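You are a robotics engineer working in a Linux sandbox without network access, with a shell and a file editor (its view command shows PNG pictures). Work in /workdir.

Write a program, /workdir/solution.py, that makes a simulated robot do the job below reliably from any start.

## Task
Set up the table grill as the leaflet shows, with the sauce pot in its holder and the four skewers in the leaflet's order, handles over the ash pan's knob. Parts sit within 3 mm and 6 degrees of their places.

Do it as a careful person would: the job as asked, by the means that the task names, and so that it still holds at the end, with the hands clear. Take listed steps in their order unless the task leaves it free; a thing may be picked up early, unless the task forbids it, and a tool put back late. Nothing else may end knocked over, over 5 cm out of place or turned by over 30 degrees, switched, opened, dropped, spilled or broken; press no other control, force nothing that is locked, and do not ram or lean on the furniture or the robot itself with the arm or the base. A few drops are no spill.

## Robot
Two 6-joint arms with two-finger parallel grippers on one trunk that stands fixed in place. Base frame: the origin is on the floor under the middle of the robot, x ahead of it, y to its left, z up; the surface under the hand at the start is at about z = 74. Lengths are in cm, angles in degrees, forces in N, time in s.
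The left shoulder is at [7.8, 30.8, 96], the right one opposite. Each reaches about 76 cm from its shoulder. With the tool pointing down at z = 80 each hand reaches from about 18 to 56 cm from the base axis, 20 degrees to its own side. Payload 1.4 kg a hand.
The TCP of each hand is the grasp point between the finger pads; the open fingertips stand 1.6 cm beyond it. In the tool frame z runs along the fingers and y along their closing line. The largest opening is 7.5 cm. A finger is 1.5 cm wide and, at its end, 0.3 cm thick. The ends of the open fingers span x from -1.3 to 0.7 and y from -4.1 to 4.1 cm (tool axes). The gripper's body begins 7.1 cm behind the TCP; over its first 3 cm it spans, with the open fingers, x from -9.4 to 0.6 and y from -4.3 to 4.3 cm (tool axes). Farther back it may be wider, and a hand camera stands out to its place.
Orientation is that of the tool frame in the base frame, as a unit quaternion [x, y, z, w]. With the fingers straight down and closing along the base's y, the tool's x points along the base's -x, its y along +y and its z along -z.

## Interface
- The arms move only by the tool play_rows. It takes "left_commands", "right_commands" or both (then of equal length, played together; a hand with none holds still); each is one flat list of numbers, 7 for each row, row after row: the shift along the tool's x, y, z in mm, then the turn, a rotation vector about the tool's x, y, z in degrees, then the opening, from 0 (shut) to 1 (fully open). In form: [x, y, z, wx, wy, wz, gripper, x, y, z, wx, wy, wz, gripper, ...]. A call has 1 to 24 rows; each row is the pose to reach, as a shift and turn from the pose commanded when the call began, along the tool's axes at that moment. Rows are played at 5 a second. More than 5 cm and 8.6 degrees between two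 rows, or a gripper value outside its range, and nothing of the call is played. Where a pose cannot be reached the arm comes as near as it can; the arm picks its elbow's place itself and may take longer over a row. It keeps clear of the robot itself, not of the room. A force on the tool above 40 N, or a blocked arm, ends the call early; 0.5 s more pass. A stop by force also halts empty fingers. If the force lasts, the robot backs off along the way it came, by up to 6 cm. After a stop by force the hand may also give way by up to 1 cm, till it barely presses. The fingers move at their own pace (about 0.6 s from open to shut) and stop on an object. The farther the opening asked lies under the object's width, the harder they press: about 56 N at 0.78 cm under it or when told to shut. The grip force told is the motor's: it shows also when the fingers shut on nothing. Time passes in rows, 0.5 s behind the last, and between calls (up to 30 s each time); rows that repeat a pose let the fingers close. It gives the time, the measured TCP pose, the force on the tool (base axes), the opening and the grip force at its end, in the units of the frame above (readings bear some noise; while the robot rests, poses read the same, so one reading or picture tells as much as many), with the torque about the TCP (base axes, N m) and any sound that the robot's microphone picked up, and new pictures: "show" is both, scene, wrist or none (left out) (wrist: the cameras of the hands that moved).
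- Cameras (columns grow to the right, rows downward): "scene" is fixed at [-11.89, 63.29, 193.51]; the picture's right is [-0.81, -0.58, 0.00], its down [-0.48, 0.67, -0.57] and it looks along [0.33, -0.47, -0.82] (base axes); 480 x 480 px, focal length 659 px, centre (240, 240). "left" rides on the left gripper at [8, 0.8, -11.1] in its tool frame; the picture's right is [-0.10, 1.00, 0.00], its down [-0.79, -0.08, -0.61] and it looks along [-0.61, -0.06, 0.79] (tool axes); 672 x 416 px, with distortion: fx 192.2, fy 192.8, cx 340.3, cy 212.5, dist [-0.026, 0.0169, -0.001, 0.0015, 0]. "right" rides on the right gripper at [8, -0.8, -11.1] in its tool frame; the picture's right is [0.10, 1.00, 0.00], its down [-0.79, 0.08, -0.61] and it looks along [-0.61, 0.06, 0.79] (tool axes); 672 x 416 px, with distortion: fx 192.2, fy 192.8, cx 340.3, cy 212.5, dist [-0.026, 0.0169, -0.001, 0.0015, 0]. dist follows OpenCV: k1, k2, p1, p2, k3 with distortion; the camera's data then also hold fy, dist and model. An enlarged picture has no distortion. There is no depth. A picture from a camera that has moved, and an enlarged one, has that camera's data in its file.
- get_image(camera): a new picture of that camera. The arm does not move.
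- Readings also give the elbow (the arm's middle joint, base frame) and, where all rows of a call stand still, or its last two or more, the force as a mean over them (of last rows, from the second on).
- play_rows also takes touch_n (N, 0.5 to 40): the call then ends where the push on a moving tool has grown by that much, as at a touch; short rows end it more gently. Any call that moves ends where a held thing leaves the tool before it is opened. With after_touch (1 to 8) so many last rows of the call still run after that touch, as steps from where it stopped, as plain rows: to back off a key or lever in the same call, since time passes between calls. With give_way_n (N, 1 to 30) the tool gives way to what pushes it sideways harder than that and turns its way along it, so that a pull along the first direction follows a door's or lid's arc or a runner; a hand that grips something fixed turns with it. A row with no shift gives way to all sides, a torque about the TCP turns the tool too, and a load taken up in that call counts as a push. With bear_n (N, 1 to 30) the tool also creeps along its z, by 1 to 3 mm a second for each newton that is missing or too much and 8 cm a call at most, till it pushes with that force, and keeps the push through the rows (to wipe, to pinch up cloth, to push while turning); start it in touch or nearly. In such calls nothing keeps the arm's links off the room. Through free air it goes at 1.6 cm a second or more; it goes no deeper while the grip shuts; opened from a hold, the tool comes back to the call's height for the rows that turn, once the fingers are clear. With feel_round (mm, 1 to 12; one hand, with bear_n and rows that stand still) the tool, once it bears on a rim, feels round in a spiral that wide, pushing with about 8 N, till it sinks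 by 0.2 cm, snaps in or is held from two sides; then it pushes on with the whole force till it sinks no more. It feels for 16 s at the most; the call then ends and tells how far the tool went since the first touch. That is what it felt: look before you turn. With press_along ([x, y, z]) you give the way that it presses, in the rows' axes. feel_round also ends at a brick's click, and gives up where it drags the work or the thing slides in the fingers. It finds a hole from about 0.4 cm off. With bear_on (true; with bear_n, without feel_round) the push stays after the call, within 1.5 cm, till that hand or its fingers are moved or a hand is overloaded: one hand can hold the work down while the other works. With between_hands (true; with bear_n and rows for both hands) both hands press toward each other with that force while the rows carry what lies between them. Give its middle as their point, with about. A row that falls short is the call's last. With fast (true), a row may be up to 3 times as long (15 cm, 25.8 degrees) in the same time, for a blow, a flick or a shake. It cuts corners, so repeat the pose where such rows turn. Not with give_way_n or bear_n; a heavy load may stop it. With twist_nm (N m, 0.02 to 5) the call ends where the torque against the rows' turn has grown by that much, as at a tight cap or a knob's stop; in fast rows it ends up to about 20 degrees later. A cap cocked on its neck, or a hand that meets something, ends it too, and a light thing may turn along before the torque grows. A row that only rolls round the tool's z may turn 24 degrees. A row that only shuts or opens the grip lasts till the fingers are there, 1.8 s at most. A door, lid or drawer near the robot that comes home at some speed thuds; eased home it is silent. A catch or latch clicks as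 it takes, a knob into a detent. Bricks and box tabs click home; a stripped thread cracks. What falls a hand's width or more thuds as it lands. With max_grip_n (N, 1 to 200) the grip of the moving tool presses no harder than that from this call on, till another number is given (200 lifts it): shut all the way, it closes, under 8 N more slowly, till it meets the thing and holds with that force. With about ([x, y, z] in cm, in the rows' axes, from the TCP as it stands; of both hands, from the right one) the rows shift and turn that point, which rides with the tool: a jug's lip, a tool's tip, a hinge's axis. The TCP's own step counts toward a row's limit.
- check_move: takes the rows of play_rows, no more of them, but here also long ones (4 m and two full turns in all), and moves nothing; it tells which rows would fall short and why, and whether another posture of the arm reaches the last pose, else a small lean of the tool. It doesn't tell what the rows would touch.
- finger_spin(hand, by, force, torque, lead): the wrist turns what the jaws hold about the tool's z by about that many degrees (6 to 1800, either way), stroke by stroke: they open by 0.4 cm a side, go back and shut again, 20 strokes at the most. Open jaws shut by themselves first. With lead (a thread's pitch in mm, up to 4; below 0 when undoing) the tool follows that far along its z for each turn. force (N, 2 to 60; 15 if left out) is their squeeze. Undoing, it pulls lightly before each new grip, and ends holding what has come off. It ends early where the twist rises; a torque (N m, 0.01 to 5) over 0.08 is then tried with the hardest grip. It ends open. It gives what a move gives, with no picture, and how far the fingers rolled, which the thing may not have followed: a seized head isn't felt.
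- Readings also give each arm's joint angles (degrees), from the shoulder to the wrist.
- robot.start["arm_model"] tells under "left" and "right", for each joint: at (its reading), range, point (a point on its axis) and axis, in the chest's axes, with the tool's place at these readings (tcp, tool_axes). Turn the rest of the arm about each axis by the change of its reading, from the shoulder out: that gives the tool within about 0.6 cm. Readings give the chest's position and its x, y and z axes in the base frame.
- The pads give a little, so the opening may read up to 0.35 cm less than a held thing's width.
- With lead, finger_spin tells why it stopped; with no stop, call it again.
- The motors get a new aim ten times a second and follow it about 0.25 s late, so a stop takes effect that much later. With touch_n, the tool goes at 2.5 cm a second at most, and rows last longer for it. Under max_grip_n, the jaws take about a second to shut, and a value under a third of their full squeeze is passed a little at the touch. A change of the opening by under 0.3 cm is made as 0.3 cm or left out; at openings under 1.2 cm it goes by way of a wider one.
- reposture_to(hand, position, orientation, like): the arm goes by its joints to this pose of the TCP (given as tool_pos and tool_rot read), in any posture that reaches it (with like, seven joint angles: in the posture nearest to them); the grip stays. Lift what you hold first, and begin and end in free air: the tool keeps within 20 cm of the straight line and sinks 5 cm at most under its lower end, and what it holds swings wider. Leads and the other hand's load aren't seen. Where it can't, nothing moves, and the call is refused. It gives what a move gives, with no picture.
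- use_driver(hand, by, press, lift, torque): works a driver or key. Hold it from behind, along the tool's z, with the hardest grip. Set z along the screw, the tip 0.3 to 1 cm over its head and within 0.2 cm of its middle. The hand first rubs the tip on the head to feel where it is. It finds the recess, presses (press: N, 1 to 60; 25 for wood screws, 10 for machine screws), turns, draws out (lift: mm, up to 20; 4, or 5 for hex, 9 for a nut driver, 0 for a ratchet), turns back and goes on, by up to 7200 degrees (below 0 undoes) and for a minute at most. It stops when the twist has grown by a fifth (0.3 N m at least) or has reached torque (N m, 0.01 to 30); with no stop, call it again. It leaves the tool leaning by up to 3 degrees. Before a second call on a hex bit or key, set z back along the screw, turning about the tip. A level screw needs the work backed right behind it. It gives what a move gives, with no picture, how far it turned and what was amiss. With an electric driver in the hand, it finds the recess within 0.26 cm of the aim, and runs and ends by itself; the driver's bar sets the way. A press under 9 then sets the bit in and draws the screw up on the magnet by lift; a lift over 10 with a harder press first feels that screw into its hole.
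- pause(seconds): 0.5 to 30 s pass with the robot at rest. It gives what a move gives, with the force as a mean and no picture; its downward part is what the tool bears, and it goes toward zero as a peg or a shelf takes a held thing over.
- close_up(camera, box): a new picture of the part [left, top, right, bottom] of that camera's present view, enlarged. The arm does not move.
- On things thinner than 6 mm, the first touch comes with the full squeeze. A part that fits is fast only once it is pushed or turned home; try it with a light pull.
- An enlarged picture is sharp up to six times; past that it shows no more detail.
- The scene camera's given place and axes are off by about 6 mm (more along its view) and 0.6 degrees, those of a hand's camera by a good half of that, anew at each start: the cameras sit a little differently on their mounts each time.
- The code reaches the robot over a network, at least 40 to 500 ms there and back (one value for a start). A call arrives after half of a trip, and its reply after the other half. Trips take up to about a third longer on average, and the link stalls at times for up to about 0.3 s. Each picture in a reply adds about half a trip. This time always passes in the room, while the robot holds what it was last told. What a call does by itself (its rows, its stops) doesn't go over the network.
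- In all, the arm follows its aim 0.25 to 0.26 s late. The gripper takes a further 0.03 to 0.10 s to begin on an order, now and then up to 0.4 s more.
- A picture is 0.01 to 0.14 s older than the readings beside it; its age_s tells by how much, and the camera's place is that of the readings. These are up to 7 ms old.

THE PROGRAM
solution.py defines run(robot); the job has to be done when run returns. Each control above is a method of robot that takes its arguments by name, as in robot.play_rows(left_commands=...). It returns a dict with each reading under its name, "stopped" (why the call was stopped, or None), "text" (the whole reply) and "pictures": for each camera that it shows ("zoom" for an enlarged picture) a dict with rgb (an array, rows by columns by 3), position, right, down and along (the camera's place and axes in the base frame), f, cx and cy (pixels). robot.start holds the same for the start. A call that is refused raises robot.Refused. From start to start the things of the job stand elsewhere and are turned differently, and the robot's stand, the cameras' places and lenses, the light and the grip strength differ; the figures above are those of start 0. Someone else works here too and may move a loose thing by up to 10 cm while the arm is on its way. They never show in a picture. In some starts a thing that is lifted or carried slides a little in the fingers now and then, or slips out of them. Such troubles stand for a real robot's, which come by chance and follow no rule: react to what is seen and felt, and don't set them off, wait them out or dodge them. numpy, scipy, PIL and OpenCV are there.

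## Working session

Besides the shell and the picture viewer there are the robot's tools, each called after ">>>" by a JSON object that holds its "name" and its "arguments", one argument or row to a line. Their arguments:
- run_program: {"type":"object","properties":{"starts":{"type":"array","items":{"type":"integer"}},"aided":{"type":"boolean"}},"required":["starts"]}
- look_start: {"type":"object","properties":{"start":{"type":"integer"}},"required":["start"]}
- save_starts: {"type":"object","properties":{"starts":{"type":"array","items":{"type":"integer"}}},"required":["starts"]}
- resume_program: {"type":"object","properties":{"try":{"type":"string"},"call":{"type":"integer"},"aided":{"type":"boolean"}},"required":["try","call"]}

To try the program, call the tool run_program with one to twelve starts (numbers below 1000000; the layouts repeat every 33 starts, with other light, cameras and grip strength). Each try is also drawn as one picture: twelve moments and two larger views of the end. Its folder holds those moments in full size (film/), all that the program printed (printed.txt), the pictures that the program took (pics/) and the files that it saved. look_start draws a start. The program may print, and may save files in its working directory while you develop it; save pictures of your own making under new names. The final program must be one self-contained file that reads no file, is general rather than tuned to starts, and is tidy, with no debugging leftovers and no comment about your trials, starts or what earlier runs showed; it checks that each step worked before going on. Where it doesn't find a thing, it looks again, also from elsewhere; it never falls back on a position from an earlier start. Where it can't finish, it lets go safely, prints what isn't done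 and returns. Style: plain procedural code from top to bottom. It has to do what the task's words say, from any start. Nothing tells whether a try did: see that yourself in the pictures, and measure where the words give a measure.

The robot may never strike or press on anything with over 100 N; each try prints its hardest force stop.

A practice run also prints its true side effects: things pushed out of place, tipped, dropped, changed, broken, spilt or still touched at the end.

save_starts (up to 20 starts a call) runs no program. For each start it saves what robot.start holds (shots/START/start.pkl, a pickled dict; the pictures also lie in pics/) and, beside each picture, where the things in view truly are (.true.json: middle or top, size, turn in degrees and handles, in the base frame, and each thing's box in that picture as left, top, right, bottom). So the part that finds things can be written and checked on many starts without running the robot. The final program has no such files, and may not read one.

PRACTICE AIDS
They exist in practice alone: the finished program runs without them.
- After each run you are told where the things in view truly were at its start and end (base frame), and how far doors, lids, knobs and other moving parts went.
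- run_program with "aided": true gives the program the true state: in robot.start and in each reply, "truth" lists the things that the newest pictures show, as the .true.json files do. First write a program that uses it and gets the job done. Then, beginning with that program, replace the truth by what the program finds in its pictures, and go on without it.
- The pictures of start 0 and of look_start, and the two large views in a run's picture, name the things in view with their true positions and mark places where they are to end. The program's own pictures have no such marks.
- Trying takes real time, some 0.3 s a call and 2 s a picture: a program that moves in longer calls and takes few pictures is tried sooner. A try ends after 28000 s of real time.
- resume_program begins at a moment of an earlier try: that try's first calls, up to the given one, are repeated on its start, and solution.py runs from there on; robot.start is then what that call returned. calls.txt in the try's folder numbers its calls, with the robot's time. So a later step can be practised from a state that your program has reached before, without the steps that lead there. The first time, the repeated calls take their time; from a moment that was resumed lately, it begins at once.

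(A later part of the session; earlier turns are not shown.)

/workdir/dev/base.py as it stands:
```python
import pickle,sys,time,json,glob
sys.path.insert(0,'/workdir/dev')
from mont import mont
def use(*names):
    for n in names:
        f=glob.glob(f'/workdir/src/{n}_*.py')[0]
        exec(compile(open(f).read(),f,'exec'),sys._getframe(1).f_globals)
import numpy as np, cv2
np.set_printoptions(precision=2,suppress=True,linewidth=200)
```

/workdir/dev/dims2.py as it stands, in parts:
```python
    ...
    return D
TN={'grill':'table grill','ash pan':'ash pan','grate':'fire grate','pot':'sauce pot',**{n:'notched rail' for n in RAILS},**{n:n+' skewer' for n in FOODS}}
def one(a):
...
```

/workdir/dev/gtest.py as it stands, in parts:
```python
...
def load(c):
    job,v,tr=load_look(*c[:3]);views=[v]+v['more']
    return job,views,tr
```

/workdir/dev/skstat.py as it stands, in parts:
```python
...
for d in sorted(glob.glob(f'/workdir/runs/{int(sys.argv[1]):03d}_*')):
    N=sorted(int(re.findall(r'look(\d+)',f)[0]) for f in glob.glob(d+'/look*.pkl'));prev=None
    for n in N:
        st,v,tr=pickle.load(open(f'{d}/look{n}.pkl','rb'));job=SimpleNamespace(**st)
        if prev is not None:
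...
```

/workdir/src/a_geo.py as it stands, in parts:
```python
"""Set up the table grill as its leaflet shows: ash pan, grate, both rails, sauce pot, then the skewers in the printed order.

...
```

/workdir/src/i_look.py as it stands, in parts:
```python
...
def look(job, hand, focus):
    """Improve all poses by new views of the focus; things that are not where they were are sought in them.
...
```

```bash
cd /workdir && cat > /tmp/s.py <<'E'
from lib import *
import glob,re,collections,multiprocessing as mp
def one(d):
    N=sorted(int(re.findall(r'look(\d+)',f)[0]) for f in glob.glob(d+'/look*.pkl'));last={};out=[]
    for n in N:
        try: st,v,tr=pickle.load(open(f'{d}/look{n}.pkl','rb'))
        except Exception: continue
        if not tr or 'handled' not in st: continue
        for t in tr:
            k=t['name'];m={'table grill':'grill','fire grate':'grate','sauce pot':'pot'}.get(k,k.replace(' skewer',''))
            if 'notched' in k: continue
            p=np.array(t['centre'])
            if k in last and m not in st['handled'] and np.linalg.norm(p-last[k][0])>2.6: out.append((d[14:],n,m,(p-last[k][0]).round(1),t.get('yaw',t.get('turn',0))-last[k][1] if isinstance(t.get('yaw',t.get('turn',0)),(int,float)) else 0))
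            last[k]=(p,t.get('yaw',t.get('turn',0)))
    return out,bool(last)
with mp.Pool(2) as p: R=p.map(one,sorted(glob.glob('/workdir/runs/0[234]*_start*')))
print(sum(b for _,b in R))
for o,_ in R:
    for x in o: print(*x)
E
dev/py /tmp/s.py | cut -c1-90
```

```text
145
021_start11 15 leaflet [ 9.5 47.4  0. ] 188.0
022_start24 2 ash pan [4.3 5.3 0. ] -1.0
022_start24 14 leaflet [ 8.6 46.7  0. ] 173.0
023_start0 28 leaflet [14.9 53.1  0. ] 178.0
023_start0 31 leaflet [-14.9 -53.1   0. ] -178.0
023_start12 64 leaflet [12.2 49.4  0. ] 165.0
023_start12 64 leaflet [-12.2 -49.4   0. ] -165.0
023_start12 65 leaflet [12.2 49.4  0. ] 165.0
023_start12 65 leaflet [-12.2 -49.4   0. ] -165.0
023_start12 66 leaflet [12.2 49.4  0. ] 165.0
023_start12 66 leaflet [-12.2 -49.4   0. ] -165.0
023_start14 25 ash pan [ 7.4 -1.1  0. ] -1.0
023_start14 39 leaflet [14.5 48.1  0. ] 189.0
023_start14 70 rail stand [ 2.9 -7.5  2.4] 194.0
023_start2 21 leaflet [10.3 44.6  0. ] 182.0
023_start24 61 leaflet [ -8.6 -46.7   0. ] -173.0
023_start24 62 leaflet [ 8.6 46.7  0. ] 173.0
023_start24 66 leaflet [ -8.6 -46.7   0. ] -173.0
023_start28 7 leaflet [ -9.5 -45.6   0. ] -199.0
023_start28 8 leaflet [ 9.5 45.6  0. ] 199.0
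023_start28 8 leaflet [ -9.5 -45.6   0. ] -199.0
023_start28 9 leaflet [ 9.5 45.6  0. ] 199.0
023_start28 9 leaflet [ -9.5 -45.6   0. ] -199.0
023_start28 10 leaflet [ 9.5 45.6  0. ] 199.0
023_start28 13 leaflet [ -9.5 -45.6   0. ] -199.0
023_start28 55 leaflet [ 9.5 45.6  0. ] 199.0
023_start28 156 leaflet [ -9.5 -45.6   0. ] -199.0
026_start0 27 grate [-3.1 -5.5  0. ] -1.0
026_start0 27 leaflet [14.9 53.1  0. ] 178.0
026_start0 27 leaflet [-14.9 -53.1   0. ] -178.0
026_start0 36 leaflet [14.9 53.1  0. ] 178.0
026_start0 36 leaflet [-14.9 -53.1   0. ] -178.0
026_start0 37 leaflet [14.9 53.1  0. ] 178.0
026_start0 37 leaflet [-14.9 -53.1   0. ] -178.0
026_start0 38 leaflet [14.9 53.1  0. ] 178.0
026_start0 38 leaflet [-14.9 -53.1   0. ] -178.0
026_start0 39 leaflet [14.9 53.1  0. ] 178.0
026_start0 39 leaflet [-14.9 -53.1   0. ] -178.0
026_start0 40 leaflet [14.9 53.1  0. ] 178.0
026_start0 41 leaflet [-14.9 -53.1   0. ] -178.0
026_start12 13 leaflet [12.2 49.4  0. ] 165.0
026_start12 13 leaflet [-12.2 -49.4   0. ] -165.0
026_start12 14 leaflet [12.2 49.4  0. ] 165.0
026_start12 14 leaflet [-12.2 -49.4   0. ] -165.0
026_start12 15 leaflet [12.2 49.4  0. ] 165.0
026_start12 15 leaflet [-12.2 -49.4   0. ] -165.0
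026_start12 16 leaflet [12.2 49.4  0. ] 165.0
026_start12 16 leaflet [-12.2 -49.4   0. ] -165.0
026_start12 17 leaflet [12.2 49.4  0. ] 165.0
026_start12 20 leaflet [-12.2 -49.4   0. ] -165.0
026_start12 42 leaflet [12.2 49.4  0. ] 165.0
026_start12 46 leaflet [-12.2 -49.4   0. ] -165.0
026_start12 63 leaflet [12.2 49.4  0. ] 165.0
026_start12 64 leaflet [-12.2 -49.4   0. ] -165.0
026_start12 64 leaflet [12.2 49.4  0. ] 165.0
026_start12 65 leaflet [-12.2 -49.4   0. ] -165.0
026_start12 65 leaflet [12.2 49.4  0. ] 165.0
026_start12 66 leaflet [-12.2 -49.4   0. ] -165.0
026_start12 66 leaflet [12.2 49.4  0. ] 165.0
026_start12 67 leaflet [-12.2 -49.4   0. ] -165.0
026_start12 67 leaflet [12.2 49.4  0. ] 165.0
026_start12 71 leaflet [-12.2 -49.4   0. ] -165.0
026_start14 37 leaflet [14.5 48.1  0. ] 189.0
026_start14 39 grate [-2.9  0.4  0. ] 0.0
026_start14 41 grate [-2.7  0.1  0. ] 0.0
026_start14 53 leaflet [-14.5 -48.1   0. ] -189.0
026_start2 21 leaflet [10.3 44.6  0. ] 182.0
026_start2 23 grate [-4.   1.1  0. ] 1.0
026_start2 25 grate [-3.8 -0.3  0. ] 4.0
026_start2 36 leaflet [-10.3 -44.6   0. ] -182.0
026_start24 64 leaflet [ -8.6 -46.7   0. ] -173.0
026_start28 7 leaflet [ -9.5 -45.6   0. ] -199.0
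026_start28 8 leaflet [ 9.5 45.6  0. ] 199.0
026_start28 8 leaflet [ -9.5 -45.6   0. ] -199.0
026_start28 9 leaflet [ 9.5 45.6  0. ] 199.0
026_start28 9 leaflet [ -9.5 -45.6   0. ] -199.0
026_start28 10 leaflet [ 9.5 45.6  0. ] 199.0
026_start28 13 leaflet [ -9.5 -45.6   0. ] -199.0
026_start28 45 leaflet [ 9.5 45.6  0. ] 199.0
026_start28 74 leaflet [ -9.5 -45.6   0. ] -199.0
026_start28 87 leaflet [ 9.5 45.6  0. ] 199.0
026_start28 88 leaflet [ -9.5 -45.6   0. ] -199.0
026_start28 88 leaflet [ 9.5 45.6  0. ] 199.0
026_start28 89 leaflet [ -9.5 -45.6   0. ] -199.0
026_start28 89 leaflet [ 9.5 45.6  0. ] 199.0
026_start28 90 leaflet [ -9.5 -45.6   0. ] -199.0
026_start28 90 leaflet [ 9.5 45.6  0. ] 199.0
026_start28 91 leaflet [ -9.5 -45.6   0. ] -199.0
026_start28 91 leaflet [ 9.5 45.6  0. ] 199.0
026_start28 92 leaflet [ -9.5 -45.6   0. ] -199.0
026_start28 92 leaflet [ 9.5 45.6  0. ] 199.0
026_start28 93 leaflet [ -9.5 -45.6   0. ] -199.0
027_start16 20 leaflet [13.9 45.8  0. ] 186.0
027_start16 29 leaflet [-13.9 -45.8   0. ] -186.0
027_start2 23 leaflet [10.3 44.6  0. ] 182.0
027_start2 25 grate [-6.9  0.8  0. ] 3.0
027_start2 34 leaflet [-10.3 -44.6   0. ] -182.0
027_start21 29 grate [-4.6  2.8  0. ] -1.0
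027_start21 39 leaflet [-16.  -51.3   0. ] -163.0
027_start27 37 leaflet [14.  44.5  0. ] 178.0
027_start27 40 leaflet [-14.  -44.5   0. ] -178.0
027_start27 60 leaflet [14.  44.5  0. ] 178.0
027_start27 61 leaflet [-14.  -44.5   0. ] -178.0
027_start27 61 leaflet [14.  44.5  0. ] 178.0
027_start27 62 leaflet [-14.  -44.5   0. ] -178.0
027_start27 62 leaflet [14.  44.5  0. ] 178.0
027_start27 63 leaflet [-14.  -44.5   0. ] -178.0
027_start27 64 leaflet [14.  44.5  0. ] 178.0
027_start27 64 leaflet [-14.  -44.5   0. ] -178.0
027_start27 65 leaflet [14.  44.5  0. ] 178.0
027_start27 65 leaflet [-14.  -44.5   0. ] -178.0
027_start27 66 leaflet [14.  44.5  0. ] 178.0
027_start27 66 leaflet [-14.  -44.5   0. ] -178.0
027_start27 67 leaflet [14.  44.5  0. ] 178.0
027_start27 67 leaflet [-14.  -44.5   0. ] -178.0
027_start27 68 leaflet [14.  44.5  0. ] 178.0
027_start27 68 leaflet [-14.  -44.5   0. ] -178.0
027_start27 90 leaflet [14.  44.5  0. ] 178.0
027_start27 91 leaflet [-14.  -44.5   0. ] -178.0
027_start27 92 leaflet [14.  44.5  0. ] 178.0
027_start27 92 leaflet [-14.  -44.5   0. ] -178.0
027_start27 93 leaflet [14.  44.5  0. ] 178.0
027_start27 95 leaflet [-14.  -44.5   0. ] -178.0
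027_start27 115 leaflet [14.  44.5  0. ] 178.0
027_start27 117 leaflet [-14.  -44.5   0. ] -178.0
027_start27 117 leaflet [14.  44.5  0. ] 178.0
027_start27 118 leaflet [-14.  -44.5   0. ] -178.0
027_start27 140 leaflet [14.  44.5  0. ] 178.0
027_start27 141 leaflet [-14.  -44.5   0. ] -178.0
027_start27 141 leaflet [14.  44.5  0. ] 178.0
027_start27 142 leaflet [-14.  -44.5   0. ] -178.0
027_start27 142 leaflet [14.  44.5  0. ] 178.0
027_start27 143 leaflet [-14.  -44.5   0. ] -178.0
027_start27 144 leaflet [14.  44.5  0. ] 178.0
027_start27 145 leaflet [-14.  -44.5   0. ] -178.0
027_start27 146 leaflet [14.  44.5  0. ] 178.0
027_start27 147 leaflet [-14.  -44.5   0. ] -178.0
027_start27 147 leaflet [14.  44.5  0. ] 178.0
027_start27 148 leaflet [-14.  -44.5   0. ] -178.0
027_start27 149 leaflet [14.  44.5  0. ] 178.0
027_start27 150 leaflet [-14.  -44.5   0. ] -178.0
027_start27 150 leaflet [14.  44.5  0. ] 178.0
027_start27 151 leaflet [-14.  -44.5   0. ] -178.0
027_start27 151 leaflet [14.  44.5  0. ] 178.0
027_start27 152 leaflet [-14.  -44.5   0. ] -178.0
027_start28 7 leaflet [ -9.5 -45.6   0. ] -199.0
027_start28 8 leaflet [ 9.5 45.6  0. ] 199.0
027_start28 8 leaflet [ -9.5 -45.6   0. ] -199.0
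027_start28 9 leaflet [ 9.5 45.6  0. ] 199.0
027_start28 9 leaflet [ -9.5 -45.6   0. ] -199.0
027_start28 10 leaflet [ 9.5 45.6  0. ] 199.0
027_start28 10 leaflet [ -9.5 -45.6   0. ] -199.0
027_start28 11 leaflet [ 9.5 45.6  0. ] 199.0
027_start28 15 leaflet [ -9.5 -45.6   0. ] -199.0
027_start28 49 leaflet [ 9.5 45.6  0. ] 199.0
027_start28 104 leaflet [ -9.5 -45.6   0. ] -199.0
027_start28 104 leaflet [ 9.5 45.6  0. ] 199.0
027_start28 105 leaflet [ -9.5 -45.6   0. ] -199.0
027_start28 105 leaflet [ 9.5 45.6  0. ] 199.0
027_start28 106 leaflet [ -9.5 -45.6   0. ] -199.0
027_start29 53 leaflet [12.9 45.   0. ] 184.0
027_start29 56 leaflet [-12.9 -45.    0. ] -184.0
027_start29 63 leaflet [12.9 45.   0. ] 184.0
027_start29 66 leaflet [-12.9 -45.    0. ] -184.0
027_start29 75 leaflet [12.9 45.   0. ] 184.0
027_start29 76 leaflet [-12.9 -45.    0. ] -184.0
027_start29 76 leaflet [12.9 45.   0. ] 184.0
027_start29 77 leaflet [-12.9 -45.    0. ] -184.0
027_start29 77 leaflet [12.9 45.   0. ] 184.0
027_start29 78 leaflet [-12.9 -45.    0. ] -184.0
027_start29 78 leaflet [12.9 45.   0. ] 184.0
027_start29 79 leaflet [-12.9 -45.    0. ] -184.0
027_start29 79 leaflet [12.9 45.   0. ] 184.0
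027_start29 83 leaflet [-12.9 -45.    0. ] -184.0
027_start31 32 leaflet [10.4 46.7  0. ] 170.0
027_start31 34 grate [-5.3 -0.2  0. ] 4.0
027_start31 39 leaflet [-10.4 -46.7   0. ] -170.0
027_start6 28 leaflet [19.6 56.   0. ] 174.0
027_start6 28 leaflet [-19.6 -56.    0. ] -174.0
027_start6 29 leaflet [19.6 56.   0. ] 174.0
027_start6 29 leaflet [-19.6 -56.    0. ] -174.0
027_start6 30 leaflet [19.6 56.   0. ] 174.0
027_start6 30 leaflet [-19.6 -56.    0. ] -174.0
027_start6 31 leaflet [19.6 56.   0. ] 174.0
027_start6 31 leaflet [-19.6 -56.    0. ] -174.0
027_start6 52 leaflet [19.6 56.   0. ] 174.0
027_start6 53 leaflet [-19.6 -56.    0. ] -174.0
027_start6 53 leaflet [19.6 56.   0. ] 174.0
027_start6 54 leaflet [-19.6 -56.    0. ] -174.0
027_start6 54 leaflet [19.6 56.   0. ] 174.0
027_start6 55 leaflet [-19.6 -56.    0. ] -174.0
027_start6 55 leaflet [19.6 56.   0. ] 174.0
027_start6 56 leaflet [-19.6 -56.    0. ] -174.0
027_start6 56 leaflet [19.6 56.   0. ] 174.0
027_start6 57 leaflet [-19.6 -56.    0. ] -174.0
027_start8 29 leaflet [14.4 49.   0. ] 181.0
027_start8 32 leaflet [-14.4 -49.    0. ] -181.0
027_start8 37 leaflet [14.4 49.   0. ] 181.0
027_start8 40 leaflet [-14.4 -49.    0. ] -181.0
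027_start8 45 leaflet [14.4 49.   0. ] 181.0
027_start8 48 leaflet [-14.4 -49.    0. ] -181.0
027_start8 48 leaflet [14.4 49.   0. ] 181.0
027_start8 49 leaflet [-14.4 -49.    0. ] -181.0
027_start8 49 leaflet [14.4 49.   0. ] 181.0
027_start8 50 leaflet [-14.4 -49.    0. ] -181.0
027_start8 50 leaflet [14.4 49.   0. ] 181.0
027_start8 51 leaflet [-14.4 -49.    0. ] -181.0
027_start8 51 leaflet [14.4 49.   0. ] 181.0
027_start8 52 leaflet [-14.4 -49.    0. ] -181.0
027_start8 52 leaflet [14.4 49.   0. ] 181.0
027_start8 53 leaflet [-14.4 -49.    0. ] -181.0
027_start8 53 leaflet [14.4 49.   0. ] 181.0
027_start8 54 leaflet [-14.4 -49.    0. ] -181.0
028_start1 27 leaflet [20.3 52.8  0. ] 188.0
028_start1 61 leaflet [-20.3 -52.8   0. ] -188.0
028_start16 19 leaflet [13.9 45.8  0. ] 186.0
028_start16 29 leaflet [-13.9 -45.8   0. ] -186.0
028_start22 29 leaflet [13.2 45.   0. ] 180.0
028_start22 31 grate [-4.3  1.7  0. ] 3.0
028_start22 35 leaflet [-13.2 -45.    0. ] -180.0
028_start27 41 leaflet [14.  44.5  0. ] 178.0
028_start27 44 leaflet [-14.  -44.5   0. ] -178.0
028_start28 7 leaflet [ -9.5 -45.6   0. ] -199.0
028_start28 8 leaflet [ 9.5 45.6  0. ] 199.0
028_start28 8 leaflet [ -9.5 -45.6   0. ] -199.0
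028_start28 9 leaflet [ 9.5 45.6  0. ] 199.0
028_start28 9 leaflet [ -9.5 -45.6   0. ] -199.0
028_start28 10 leaflet [ 9.5 45.6  0. ] 199.0
028_start28 13 leaflet [ -9.5 -45.6   0. ] -199.0
028_start28 39 leaflet [ 9.5 45.6  0. ] 199.0
028_start28 46 leaflet [ -9.5 -45.6   0. ] -199.0
028_start28 47 leaflet [ 9.5 45.6  0. ] 199.0
028_start28 59 leaflet [ -9.5 -45.6   0. ] -199.0
028_start28 59 leaflet [ 9.5 45.6  0. ] 199.0
028_start28 60 leaflet [ -9.5 -45.6   0. ] -199.0
028_start28 60 leaflet [ 9.5 45.6  0. ] 199.0
028_start28 61 leaflet [ -9.5 -45.6   0. ] -199.0
028_start28 61 leaflet [ 9.5 45.6  0. ] 199.0
028_start28 62 leaflet [ -9.5 -45.6   0. ] -199.0
028_start28 62 leaflet [ 9.5 45.6  0. ] 199.0
028_start28 63 leaflet [ -9.5 -45.6   0. ] -199.0
028_start28 63 leaflet [ 9.5 45.6  0. ] 199.0
028_start28 67 leaflet [ -9.5 -45.6   0. ] -199.0
028_start28 88 leaflet [ 9.5 45.6  0. ] 199.0
028_start28 89 leaflet [ -9.5 -45.6   0. ] -199.0
028_start28 89 leaflet [ 9.5 45.6  0. ] 199.0
028_start28 90 leaflet [ -9.5 -45.6   0. ] -199.0
028_start3 7 leaflet [-12.4 -44.2   0. ] -177.0
028_start3 27 leaflet [12.4 44.2  0. ] 177.0
028_start3 31 leaflet [-12.4 -44.2   0. ] -177.0
028_start3 57 leaflet [12.4 44.2  0. ] 177.0
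028_start3 65 leaflet [-12.4 -44.2   0. ] -177.0
028_start4 37 leaflet [13.7 49.8  0. ] 199.0
028_start4 49 leaflet [-13.7 -49.8   0. ] -199.0
028_start5 25 leaflet [23.8 55.8  0. ] 184.0
028_start5 25 leaflet [-23.8 -55.8   0. ] -184.0
028_start5 26 leaflet [23.8 55.8  0. ] 184.0
028_start5 26 leaflet [-23.8 -55.8   0. ] -184.0
028_start5 27 leaflet [23.8 55.8  0. ] 184.0
028_start5 27 leaflet [-23.8 -55.8   0. ] -184.0
028_start5 28 leaflet [23.8 55.8  0. ] 184.0
028_start5 28 leaflet [-23.8 -55.8   0. ] -184.0
028_start5 48 leaflet [23.8 55.8  0. ] 184.0
028_start5 49 leaflet [-23.8 -55.8   0. ] -184.0
028_start5 49 leaflet [23.8 55.8  0. ] 184.0
028_start5 50 leaflet [-23.8 -55.8   0. ] -184.0
028_start5 50 leaflet [23.8 55.8  0. ] 184.0
028_start5 51 leaflet [-23.8 -55.8   0. ] -184.0
028_start5 51 leaflet [23.8 55.8  0. ] 184.0
028_start5 52 leaflet [-23.8 -55.8   0. ] -184.0
028_start5 52 leaflet [23.8 55.8  0. ] 184.0
028_start5 56 leaflet [-23.8 -55.8   0. ] -184.0
028_start7 23 ash pan [-5.2 -3.8  0. ] -1.0
028_start7 38 leaflet [12.5 50.5  0. ] 194.0
028_start7 42 leaflet [-12.5 -50.5   0. ] -194.0
028_start9 26 grate [-0.4  5.4  0. ] 0.0
028_start9 26 leaflet [15.  52.6  0. ] 180.0
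028_start9 57 leaflet [-15.  -52.6   0. ] -180.0
030_start10 31 leaflet [16.9 51.1  0. ] 196.0
030_start10 33 grate [-5.5  1.9  0. ] 3.0
030_start10 37 leaflet [-16.9 -51.1   0. ] -196.0
030_start10 43 leaflet [16.9 51.1  0. ] 196.0
030_start10 46 leaflet [-16.9 -51.1   0. ] -196.0
030_start11 7 leaflet [ 9.5 47.4  0. ] 188.0
030_start11 15 leaflet [ -9.5 -47.4   0. ] -188.0
030_start11 33 leaflet [ 9.5 47.4  0. ] 188.0
030_start11 35 grate [-7.1 -2.   0. ] 4.0
030_start11 37 grate [-4.4  1.7  0. ] 1.0
030_start11 70 leaflet [ -9.5 -47.4   0. ] -188.0
030_start13 65 leaflet [-10.1 -49.3   0. ] -172.0
030_start15 28 leaflet [15.9 48.9  0. ] 175.0
030_start15 31 leaflet [-15.9 -48.9   0. ] -175.0
030_start17 41 leaflet [ 9.8 47.6  0. ] 192.0
030_start17 69 leaflet [ -9.8 -47.6   0. ] -192.0
030_start18 25 leaflet [15.2 53.5  0. ] 182.0
030_start18 34 leaflet [-15.2 -53.5   0. ] -182.0
030_start19 56 leaflet [-13.6 -47.    0. ] -194.0
030_start20 33 leaflet [14.  51.6  0. ] 184.0
030_start20 79 leaflet [-14.  -51.6   0. ] -184.0
030_start23 28 leaflet [10.2 46.6  0. ] 168.0
030_start23 32 leaflet [-10.2 -46.6   0. ] -168.0
030_start23 39 leaflet [10.2 46.6  0. ] 168.0
030_start23 42 leaflet [-10.2 -46.6   0. ] -168.0
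030_start23 50 leaflet [10.2 46.6  0. ] 168.0
030_start23 51 leaflet [-10.2 -46.6   0. ] -168.0
030_start23 51 leaflet [10.2 46.6  0. ] 168.0
030_start23 52 leaflet [-10.2 -46.6   0. ] -168.0
030_start23 52 leaflet [10.2 46.6  0. ] 168.0
030_start23 53 leaflet [-10.2 -46.6   0. ] -168.0
030_start23 53 leaflet [10.2 46.6  0. ] 168.0
030_start23 54 leaflet [-10.2 -46.6   0. ] -168.0
030_start23 54 leaflet [10.2 46.6  0. ] 168.0
030_start23 55 leaflet [-10.2 -46.6   0. ] -168.0
030_start23 55 leaflet [10.2 46.6  0. ] 168.0
030_start23 56 leaflet [-10.2 -46.6   0. ] -168.0
030_start61 7 leaflet [ -9.5 -45.6   0. ] -199.0
< truncated lines 318-610 >
...rt129 58 leaflet [-15.9 -49.8   0. ] -170.0
034_start129 58 leaflet [15.9 49.8  0. ] 170.0
034_start129 59 leaflet [-15.9 -49.8   0. ] -170.0
034_start129 59 leaflet [15.9 49.8  0. ] 170.0
034_start129 60 leaflet [-15.9 -49.8   0. ] -170.0
034_start130 31 leaflet [10.4 46.7  0. ] 170.0
034_start130 33 grate [-4.8 -0.2  0. ] 4.0
034_start130 37 leaflet [-10.4 -46.7   0. ] -170.0
035_start122 36 leaflet [10.2 46.6  0. ] 168.0
035_start122 40 leaflet [-10.2 -46.6   0. ] -168.0
035_start122 110 leaflet [10.2 46.6  0. ] 168.0
035_start122 110 leaflet [-10.2 -46.6   0. ] -168.0
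035_start131 4 leaflet [17.3 46.9  0. ] 183.0
035_start131 7 leaflet [-17.3 -46.9   0. ] -183.0
035_start131 26 leaflet [17.3 46.9  0. ] 183.0
035_start131 26 leaflet [-17.3 -46.9   0. ] -183.0
035_start131 27 leaflet [17.3 46.9  0. ] 183.0
035_start131 31 leaflet [-17.3 -46.9   0. ] -183.0
035_start131 44 leaflet [17.3 46.9  0. ] 183.0
035_start131 44 leaflet [-17.3 -46.9   0. ] -183.0
035_start131 45 leaflet [17.3 46.9  0. ] 183.0
035_start131 45 leaflet [-17.3 -46.9   0. ] -183.0
035_start131 46 leaflet [17.3 46.9  0. ] 183.0
035_start131 46 leaflet [-17.3 -46.9   0. ] -183.0
035_start131 55 leaflet [17.3 46.9  0. ] 183.0
035_start131 60 leaflet [-17.3 -46.9   0. ] -183.0
035_start131 64 leaflet [17.3 46.9  0. ] 183.0
035_start131 67 leaflet [-17.3 -46.9   0. ] -183.0
035_start131 73 leaflet [17.3 46.9  0. ] 183.0
035_start131 76 leaflet [-17.3 -46.9   0. ] -183.0
035_start132 2 ash pan [-2.7 -7.2  0. ] -1.0
035_start132 20 leaflet [14.9 53.1  0. ] 178.0
035_start132 33 leaflet [-14.9 -53.1   0. ] -178.0
035_start132 61 leaflet [14.9 53.1  0. ] 178.0
035_start132 62 leaflet [-14.9 -53.1   0. ] -178.0
035_start132 62 leaflet [14.9 53.1  0. ] 178.0
035_start132 63 leaflet [-14.9 -53.1   0. ] -178.0
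035_start132 63 leaflet [14.9 53.1  0. ] 178.0
035_start132 64 leaflet [-14.9 -53.1   0. ] -178.0
035_start132 64 leaflet [14.9 53.1  0. ] 178.0
035_start132 65 leaflet [-14.9 -53.1   0. ] -178.0
035_start132 65 leaflet [14.9 53.1  0. ] 178.0
035_start132 69 leaflet [-14.9 -53.1   0. ] -178.0
035_start133 28 leaflet [20.3 52.8  0. ] 188.0
035_start133 63 leaflet [-20.3 -52.8   0. ] -188.0
035_start134 28 leaflet [10.3 44.6  0. ] 182.0
035_start134 30 grate [-6.9  2.   0. ] 1.0
035_start134 38 leaflet [-10.3 -44.6   0. ] -182.0
035_start135 29 grate [-0.3 -9.5  0. ] -5.0
035_start135 29 leaflet [12.4 44.2  0. ] 177.0
035_start135 30 leaflet [-12.4 -44.2   0. ] -177.0
035_start135 31 leaflet [12.4 44.2  0. ] 177.0
035_start135 31 leaflet [-12.4 -44.2   0. ] -177.0
035_start135 32 leaflet [12.4 44.2  0. ] 177.0
035_start135 32 leaflet [-12.4 -44.2   0. ] -177.0
035_start136 37 leaflet [13.7 49.8  0. ] 199.0
035_start136 39 grate [-3.9 -1.   0. ] -2.0
035_start136 49 leaflet [-13.7 -49.8   0. ] -199.0
035_start137 25 leaflet [23.8 55.8  0. ] 184.0
035_start137 25 leaflet [-23.8 -55.8   0. ] -184.0
035_start137 26 leaflet [23.8 55.8  0. ] 184.0
035_start137 26 leaflet [-23.8 -55.8   0. ] -184.0
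035_start137 27 leaflet [23.8 55.8  0. ] 184.0
035_start137 27 leaflet [-23.8 -55.8   0. ] -184.0
035_start137 49 leaflet [23.8 55.8  0. ] 184.0
035_start137 50 leaflet [-23.8 -55.8   0. ] -184.0
035_start137 50 leaflet [23.8 55.8  0. ] 184.0
035_start137 51 leaflet [-23.8 -55.8   0. ] -184.0
035_start137 51 leaflet [23.8 55.8  0. ] 184.0
035_start137 52 leaflet [-23.8 -55.8   0. ] -184.0
035_start137 52 leaflet [23.8 55.8  0. ] 184.0
035_start137 53 leaflet [-23.8 -55.8   0. ] -184.0
035_start137 53 leaflet [23.8 55.8  0. ] 184.0
035_start137 54 leaflet [-23.8 -55.8   0. ] -184.0
035_start138 2 ash pan [-2.6  6.6  0. ] 1.0
035_start138 30 leaflet [19.6 56.   0. ] 174.0
035_start138 39 leaflet [-19.6 -56.    0. ] -174.0
035_start139 36 leaflet [12.5 50.5  0. ] 194.0
035_start139 40 leaflet [-12.5 -50.5   0. ] -194.0
035_start140 30 leaflet [14.4 49.   0. ] 181.0
035_start140 33 leaflet [-14.4 -49.    0. ] -181.0
035_start140 41 leaflet [14.4 49.   0. ] 181.0
035_start140 44 leaflet [-14.4 -49.    0. ] -181.0
035_start140 49 leaflet [14.4 49.   0. ] 181.0
035_start140 52 leaflet [-14.4 -49.    0. ] -181.0
035_start140 52 leaflet [14.4 49.   0. ] 181.0
035_start140 53 leaflet [-14.4 -49.    0. ] -181.0
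035_start140 53 leaflet [14.4 49.   0. ] 181.0
035_start140 54 leaflet [-14.4 -49.    0. ] -181.0
035_start140 54 leaflet [14.4 49.   0. ] 181.0
035_start140 55 leaflet [-14.4 -49.    0. ] -181.0
035_start140 55 leaflet [14.4 49.   0. ] 181.0
035_start140 56 leaflet [-14.4 -49.    0. ] -181.0
035_start140 56 leaflet [14.4 49.   0. ] 181.0
035_start140 57 leaflet [-14.4 -49.    0. ] -181.0
035_start143 18 leaflet [ 9.5 47.4  0. ] 188.0
035_start143 42 grate [-5.3 -1.3  0. ] 3.0
035_start143 44 grate [-3.7 -0.8  0. ] 1.0
035_start143 79 leaflet [ -9.5 -47.4   0. ] -188.0
036_start207 27 leaflet [15.  52.6  0. ] 180.0
036_start207 34 leaflet [-15.  -52.6   0. ] -180.0
036_start207 36 leaflet [15.  52.6  0. ] 180.0
036_start207 52 leaflet [-15.  -52.6   0. ] -180.0
036_start210 37 leaflet [12.2 49.4  0. ] 165.0
036_start210 37 leaflet [-12.2 -49.4   0. ] -165.0
036_start210 38 leaflet [12.2 49.4  0. ] 165.0
036_start210 38 leaflet [-12.2 -49.4   0. ] -165.0
036_start210 39 leaflet [12.2 49.4  0. ] 165.0
036_start210 39 leaflet [-12.2 -49.4   0. ] -165.0
036_start210 40 leaflet [12.2 49.4  0. ] 165.0
036_start210 40 leaflet [-12.2 -49.4   0. ] -165.0
036_start212 36 leaflet [14.5 48.1  0. ] 189.0
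036_start212 38 grate [-2.8  0.3  0. ] 0.0
036_start212 40 grate [-3.4  0.2  0. ] 0.0
036_start212 42 grate [-3.3  0.1  0. ] 0.0
036_start212 50 leaflet [-14.5 -48.1   0. ] -189.0
036_start214 19 leaflet [13.9 45.8  0. ] 186.0
036_start214 28 leaflet [-13.9 -45.8   0. ] -186.0
036_start218 27 leaflet [14.  51.6  0. ] 184.0
036_start219 14 ash pan [-8.1 -4.8  0. ] -1.0
036_start219 27 leaflet [16.  51.3  0. ] 163.0
036_start219 29 grate [-4.8  3.   0. ] -2.0
036_start219 31 grate [-2.1  3.2  0. ] -4.0
036_start219 35 leaflet [-16.  -51.3   0. ] -163.0
036_start220 30 leaflet [13.2 45.   0. ] 180.0
036_start220 32 grate [-6.3  2.1  0. ] 6.0
036_start220 37 leaflet [-13.2 -45.    0. ] -180.0
036_start222 39 leaflet [ -8.6 -46.7   0. ] -173.0
036_start222 49 leaflet [ 8.6 46.7  0. ] 173.0
036_start222 58 pot [-4.  -4.8  0. ] 1.0
036_start222 63 leaflet [ -8.6 -46.7   0. ] -173.0
036_start222 63 leaflet [ 8.6 46.7  0. ] 173.0
036_start222 64 leaflet [ -8.6 -46.7   0. ] -173.0
036_start222 64 leaflet [ 8.6 46.7  0. ] 173.0
036_start222 65 leaflet [ -8.6 -46.7   0. ] -173.0
036_start222 65 leaflet [ 8.6 46.7  0. ] 173.0
036_start222 66 leaflet [ -8.6 -46.7   0. ] -173.0
036_start222 66 leaflet [ 8.6 46.7  0. ] 173.0
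036_start222 67 leaflet [ -8.6 -46.7   0. ] -173.0
036_start222 67 leaflet [ 8.6 46.7  0. ] 173.0
036_start222 69 leaflet [ -8.6 -46.7   0. ] -173.0
036_start225 35 leaflet [14.  44.5  0. ] 178.0
036_start225 39 leaflet [-14.  -44.5   0. ] -178.0
036_start226 46 leaflet [ 9.5 45.7  0. ] 199.0
036_start226 46 leaflet [ -9.5 -45.7   0. ] -199.0
036_start226 47 leaflet [ 9.5 45.7  0. ] 199.0
036_start226 47 leaflet [ -9.5 -45.7   0. ] -199.0
036_start226 48 leaflet [ 9.5 45.7  0. ] 199.0
036_start226 48 leaflet [ -9.5 -45.7   0. ] -199.0
036_start226 49 leaflet [ 9.5 45.7  0. ] 199.0
036_start226 75 leaflet [ -9.5 -45.7   0. ] -199.0
036_start226 91 leaflet [ 9.5 45.7  0. ] 199.0
036_start226 92 leaflet [ -9.5 -45.7   0. ] -199.0
036_start226 92 leaflet [ 9.5 45.7  0. ] 199.0
036_start226 93 leaflet [ -9.5 -45.7   0. ] -199.0
036_start227 32 leaflet [12.9 45.   0. ] 184.0
036_start227 36 leaflet [-12.9 -45.    0. ] -184.0
036_start227 47 leaflet [12.9 45.   0. ] 184.0
036_start227 50 leaflet [-12.9 -45.    0. ] -184.0
036_start227 59 leaflet [12.9 45.   0. ] 184.0
036_start227 60 leaflet [-12.9 -45.    0. ] -184.0
036_start227 60 leaflet [12.9 45.   0. ] 184.0
036_start227 61 leaflet [-12.9 -45.    0. ] -184.0
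036_start227 61 leaflet [12.9 45.   0. ] 184.0
036_start227 62 leaflet [-12.9 -45.    0. ] -184.0
036_start227 62 leaflet [12.9 45.   0. ] 184.0
036_start227 63 leaflet [-12.9 -45.    0. ] -184.0
036_start227 63 leaflet [12.9 45.   0. ] 184.0
036_start227 64 leaflet [-12.9 -45.    0. ] -184.0
036_start229 32 leaflet [10.4 46.7  0. ] 170.0
036_start229 34 grate [-4.7 -0.1  0. ] 3.0
036_start229 39 leaflet [-10.4 -46.7   0. ] -170.0
037_start218 27 leaflet [14.  51.6  0. ] 184.0
037_start218 55 pot [ 5.5 -7.7  0. ] 1.0
037_start218 56 leaflet [-14.  -51.6   0. ] -184.0
037_start231 30 leaflet [14.9 53.1  0. ] 178.0
037_start231 30 leaflet [-14.9 -53.1   0. ] -178.0
037_start231 31 leaflet [14.9 53.1  0. ] 178.0
037_start231 31 leaflet [-14.9 -53.1   0. ] -178.0
037_start231 32 leaflet [14.9 53.1  0. ] 178.0
037_start231 32 leaflet [-14.9 -53.1   0. ] -178.0
037_start231 33 leaflet [14.9 53.1  0. ] 178.0
037_start231 33 leaflet [-14.9 -53.1   0. ] -178.0
037_start231 34 leaflet [14.9 53.1  0. ] 178.0
037_start231 34 leaflet [-14.9 -53.1   0. ] -178.0
037_start231 35 leaflet [14.9 53.1  0. ] 178.0
037_start231 35 leaflet [-14.9 -53.1   0. ] -178.0
037_start231 36 leaflet [14.9 53.1  0. ] 178.0
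037_start231 36 leaflet [-14.9 -53.1   0. ] -178.0
037_start231 37 leaflet [14.9 53.1  0. ] 178.0
037_start231 37 leaflet [-14.9 -53.1   0. ] -178.0
037_start231 38 leaflet [14.9 53.1  0. ] 178.0
037_start231 38 leaflet [-14.9 -53.1   0. ] -178.0
037_start231 39 leaflet [14.9 53.1  0. ] 178.0
037_start231 39 leaflet [-14.9 -53.1   0. ] -178.0
037_start231 129 leaflet [14.9 53.1  0. ] 178.0
037_start231 130 leaflet [-14.9 -53.1   0. ] -178.0
037_start231 130 leaflet [14.9 53.1  0. ] 178.0
037_start231 131 leaflet [-14.9 -53.1   0. ] -178.0
037_start231 131 leaflet [14.9 53.1  0. ] 178.0
037_start231 132 leaflet [-14.9 -53.1   0. ] -178.0
037_start231 132 leaflet [14.9 53.1  0. ] 178.0
037_start231 133 leaflet [-14.9 -53.1   0. ] -178.0
037_start231 133 leaflet [14.9 53.1  0. ] 178.0
037_start231 137 leaflet [-14.9 -53.1   0. ] -178.0
037_start232 29 leaflet [20.2 52.8  0. ] 188.0
037_start232 68 leaflet [-20.2 -52.8   0. ] -188.0
037_start234 28 leaflet [12.4 44.2  0. ] 177.0
037_start234 32 leaflet [-12.4 -44.2   0. ] -177.0
037_start236 32 leaflet [23.8 55.8  0. ] 184.0
037_start236 32 leaflet [-23.8 -55.8   0. ] -184.0
037_start236 33 leaflet [23.8 55.8  0. ] 184.0
037_start236 33 leaflet [-23.8 -55.8   0. ] -184.0
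037_start236 34 leaflet [23.8 55.8  0. ] 184.0
037_start236 34 leaflet [-23.8 -55.8   0. ] -184.0
037_start236 35 leaflet [23.8 55.8  0. ] 184.0
037_start236 35 leaflet [-23.8 -55.8   0. ] -184.0
037_start238 36 leaflet [12.5 50.4  0. ] 194.0
037_start238 41 leaflet [-12.5 -50.4   0. ] -194.0
037_start239 36 leaflet [14.4 49.   0. ] 181.0
037_start239 39 leaflet [-14.4 -49.    0. ] -181.0
037_start239 49 leaflet [14.4 49.   0. ] 181.0
037_start239 52 leaflet [-14.4 -49.    0. ] -181.0
037_start239 58 leaflet [14.4 49.   0. ] 181.0
037_start239 61 leaflet [-14.4 -49.    0. ] -181.0
037_start239 61 leaflet [14.4 49.   0. ] 181.0
037_start239 62 leaflet [-14.4 -49.    0. ] -181.0
037_start239 62 leaflet [14.4 49.   0. ] 181.0
037_start239 63 leaflet [-14.4 -49.    0. ] -181.0
037_start239 63 leaflet [14.4 49.   0. ] 181.0
037_start239 64 leaflet [-14.4 -49.    0. ] -181.0
037_start239 64 leaflet [14.4 49.   0. ] 181.0
037_start239 65 leaflet [-14.4 -49.    0. ] -181.0
037_start239 65 leaflet [14.4 49.   0. ] 181.0
037_start239 66 leaflet [-14.4 -49.    0. ] -181.0
037_start239 66 leaflet [14.4 49.   0. ] 181.0
037_start239 67 leaflet [-14.4 -49.    0. ] -181.0
037_start241 33 leaflet [16.9 51.1  0. ] 196.0
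037_start241 35 grate [-3.7  1.3  0. ] 2.0
037_start241 39 leaflet [-16.9 -51.1   0. ] -196.0
037_start241 65 leaflet [16.9 51.1  0. ] 196.0
037_start241 68 leaflet [-16.9 -51.1   0. ] -196.0
037_start244 61 pot [1.8 6.6 0. ] -4.0
037_start244 66 leaflet [-10.1 -49.3   0. ] -172.0
037_start246 28 grate [-1.  -8.2  0. ] -359.0
037_start246 28 leaflet [15.9 48.9  0. ] 175.0
037_start246 32 leaflet [-15.9 -48.9   0. ] -175.0
037_start246 40 leaflet [15.9 48.9  0. ] 175.0
037_start246 43 leaflet [-15.9 -48.9   0. ] -175.0
037_start248 30 leaflet [ 9.8 47.6  0. ] 192.0
037_start248 62 leaflet [ -9.8 -47.6   0. ] -192.0
037_start250 6 grate [ 7.2 -4.3  0. ] 0.0
037_start250 29 grate [-6.   5.6  0. ] 2.0
037_start250 95 leaflet [-13.6 -47.    0. ] -194.0
038_start231 37 leaflet [14.9 53.1  0. ] 178.0
038_start231 40 leaflet [-14.9 -53.1   0. ] -178.0
038_start231 60 leaflet [14.9 53.1  0. ] 178.0
038_start231 61 leaflet [-14.9 -53.1   0. ] -178.0
038_start231 61 leaflet [14.9 53.1  0. ] 178.0
038_start231 62 leaflet [-14.9 -53.1   0. ] -178.0
038_start231 62 leaflet [14.9 53.1  0. ] 178.0
038_start231 63 leaflet [-14.9 -53.1   0. ] -178.0
038_start231 63 leaflet [14.9 53.1  0. ] 178.0
038_start231 64 leaflet [-14.9 -53.1   0. ] -178.0
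038_start231 64 leaflet [14.9 53.1  0. ] 178.0
038_start231 65 leaflet [-14.9 -53.1   0. ] -178.0
038_start231 74 leaflet [14.9 53.1  0. ] 178.0
038_start231 75 leaflet [-14.9 -53.1   0. ] -178.0
038_start231 75 leaflet [14.9 53.1  0. ] 178.0
038_start231 76 leaflet [-14.9 -53.1   0. ] -178.0
038_start231 76 leaflet [14.9 53.1  0. ] 178.0
038_start231 77 leaflet [-14.9 -53.1   0. ] -178.0
038_start231 77 leaflet [14.9 53.1  0. ] 178.0
038_start231 78 leaflet [-14.9 -53.1   0. ] -178.0
038_start231 78 leaflet [14.9 53.1  0. ] 178.0
038_start231 79 leaflet [-14.9 -53.1   0. ] -178.0
038_start231 79 leaflet [14.9 53.1  0. ] 178.0
038_start231 80 leaflet [-14.9 -53.1   0. ] -178.0
038_start232 29 leaflet [20.2 52.8  0. ] 188.0
038_start232 56 leaflet [-20.2 -52.8   0. ] -188.0
038_start234 30 leaflet [12.4 44.2  0. ] 177.0
038_start234 33 leaflet [-12.4 -44.2   0. ] -177.0
038_start250 68 leaflet [-13.6 -47.    0. ] -194.0
038_start251 34 leaflet [14.  51.6  0. ] 184.0
038_start251 64 leaflet [-14.  -51.6   0. ] -184.0
038_start252 27 grate [-8.   4.7  0. ] -2.0
038_start252 31 leaflet [-16.  -51.3   0. ] -163.0
038_start253 31 leaflet [13.2 45.   0. ] 180.0
038_start253 33 grate [-6.2  2.   0. ] 6.0
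038_start253 37 leaflet [-13.2 -45.    0. ] -180.0
038_start254 40 leaflet [10.2 46.6  0. ] 168.0
038_start254 43 leaflet [-10.2 -46.6   0. ] -168.0
038_start255 59 leaflet [ -8.6 -46.7   0. ] -173.0
038_start256 26 leaflet [13.2 45.   0. ] 180.0
038_start256 29 leaflet [-13.2 -45.    0. ] -180.0
038_start257 26 leaflet [18.8 54.5  0. ] 161.0
038_start257 28 grate [-2.9  0.8  0. ] -354.0
038_start257 30 grate [-7.2  2.4  0. ] 3.0
038_start257 60 leaflet [-18.8 -54.5   0. ] -161.0
038_start258 34 leaflet [14.  44.5  0. ] 178.0
038_start258 37 leaflet [-14.  -44.5   0. ] -178.0
040_start304 36 leaflet [12.5 50.4  0. ] 194.0
040_start304 40 leaflet [-12.5 -50.4   0. ] -194.0
040_start308 7 leaflet [ 9.5 47.4  0. ] 188.0
040_start308 14 leaflet [ -9.5 -47.4   0. ] -188.0
040_start308 35 leaflet [ 9.5 47.4  0. ] 188.0
040_start308 37 grate [-3.9 -0.9  0. ] 3.0
040_start308 39 grate [-5.4 -2.5  0. ] 7.0
040_start308 78 leaflet [ -9.5 -47.4   0. ] -188.0
```

```bash
cd /workdir && ls src dev && wc -l src/* && diff -r src dev/src_bak12
```

```text
dev:
__pycache__
base.py
build.py
cal.pkl
cal.py
cal2.py
cal3.pkl
cal3.py
col.py
cons.py
det.py
dims.py
dims2.py
drift.py
e1.py
e2.py
e3.py
ed.py
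errs.py
exp_pull.py
exp_rail.py
fin.py
final_v1.py
fing.py
greplay.py
gtest.py
hy.py
judge.py
k0.py
kin.py
lay.py
lay2.py
lays.pkl
lean.py
lib.py
measure.py
mklay.py
mkres.py
mont.py
mot0.py
mot1.py
moved.py
plan.py
py
sheet.py
show.py
show2.py
show3.py
show4.py
sim.py
skstat.py
src_bak1
src_bak10
src_bak11
src_bak12
src_bak2
src_bak3
src_bak4
src_bak5
src_bak6
src_bak7
src_bak8
src_bak9
t.py
tips.py
top.py
tr.sh
trace.py
v1.py
v2.py
v3.py
v4.py
v5.py
v6.py
x_body.py
x_dith.py
x_drop.py
x_hyst.py
x_survey.py

src:
a_geo.py
b_shape.py
c_things.py
d_fit.py
e_arm.py
f_see.py
g_plan.py
h_move.py
i_look.py
j_work.py
z_run.py
    80 src/a_geo.py
    80 src/b_shape.py
   126 src/c_things.py
   214 src/d_fit.py
    92 src/e_arm.py
   350 src/f_see.py
   363 src/g_plan.py
   169 src/h_move.py
   360 src/i_look.py
   376 src/j_work.py
   172 src/z_run.py
  2382 total
diff -r src/i_look.py dev/src_bak12/i_look.py
6d5
< PUSHES = flats(np.linspace(-10.5, 10.5, 61), np.linspace(-10.5, 10.5, 61), [0], 0)
104,119d102
< def follow_push(job, views, name, here):
<     """A thing that was pushed along its own edges still fits its old place in part. Take another place if it fits clearly better."""
<     poses = here @ PUSHES
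<     guesses = poses[best_apart(poses, edge_votes(job, views, name, poses, 2), 4, 1.0, 5)]
<     if gap(here, guesses[0])[0] < 1:
<         return False
<     trials = locate(job, steadied(views), name, [(T, T) for T in (here, *guesses)])
<     found = [(trial.mark + 0.05 * (gap(here, trial.poses[name])[0] < 1), trial.poses[name]) for trial in trials]
<     _, best = max(found + [(0, here)], key=lambda trial: trial[0])
<     TRACE('  pushed', name, np.array([t[0] for t in found]), to_six(inv(here) @ best))
<     if gap(here, best)[0] < 1:
<         return False
<     job.place[name] = best
<     return True
< 
< 
188,189c171
<     views, load, pushed = take_views(job, hand, focus), held_by(job, hand), []
<     near = {*focus, *(job.on[name] for name in focus)}
---
>     views, load = take_views(job, hand, focus), held_by(job, hand)
201d182
<         pushed += [name for name in near & set(shares) if job.on[name] is None and follow_push(job, fitted, name, poses[name])]
207c188
<         if any(changed) or pushed:
---
>         if any(changed):
212a194
>     near = {*focus, *(job.on[name] for name in focus)}
230c212
<     return [name for name in seen if name not in pushed and job.on[name] not in pushed]
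---
>     return seen
```

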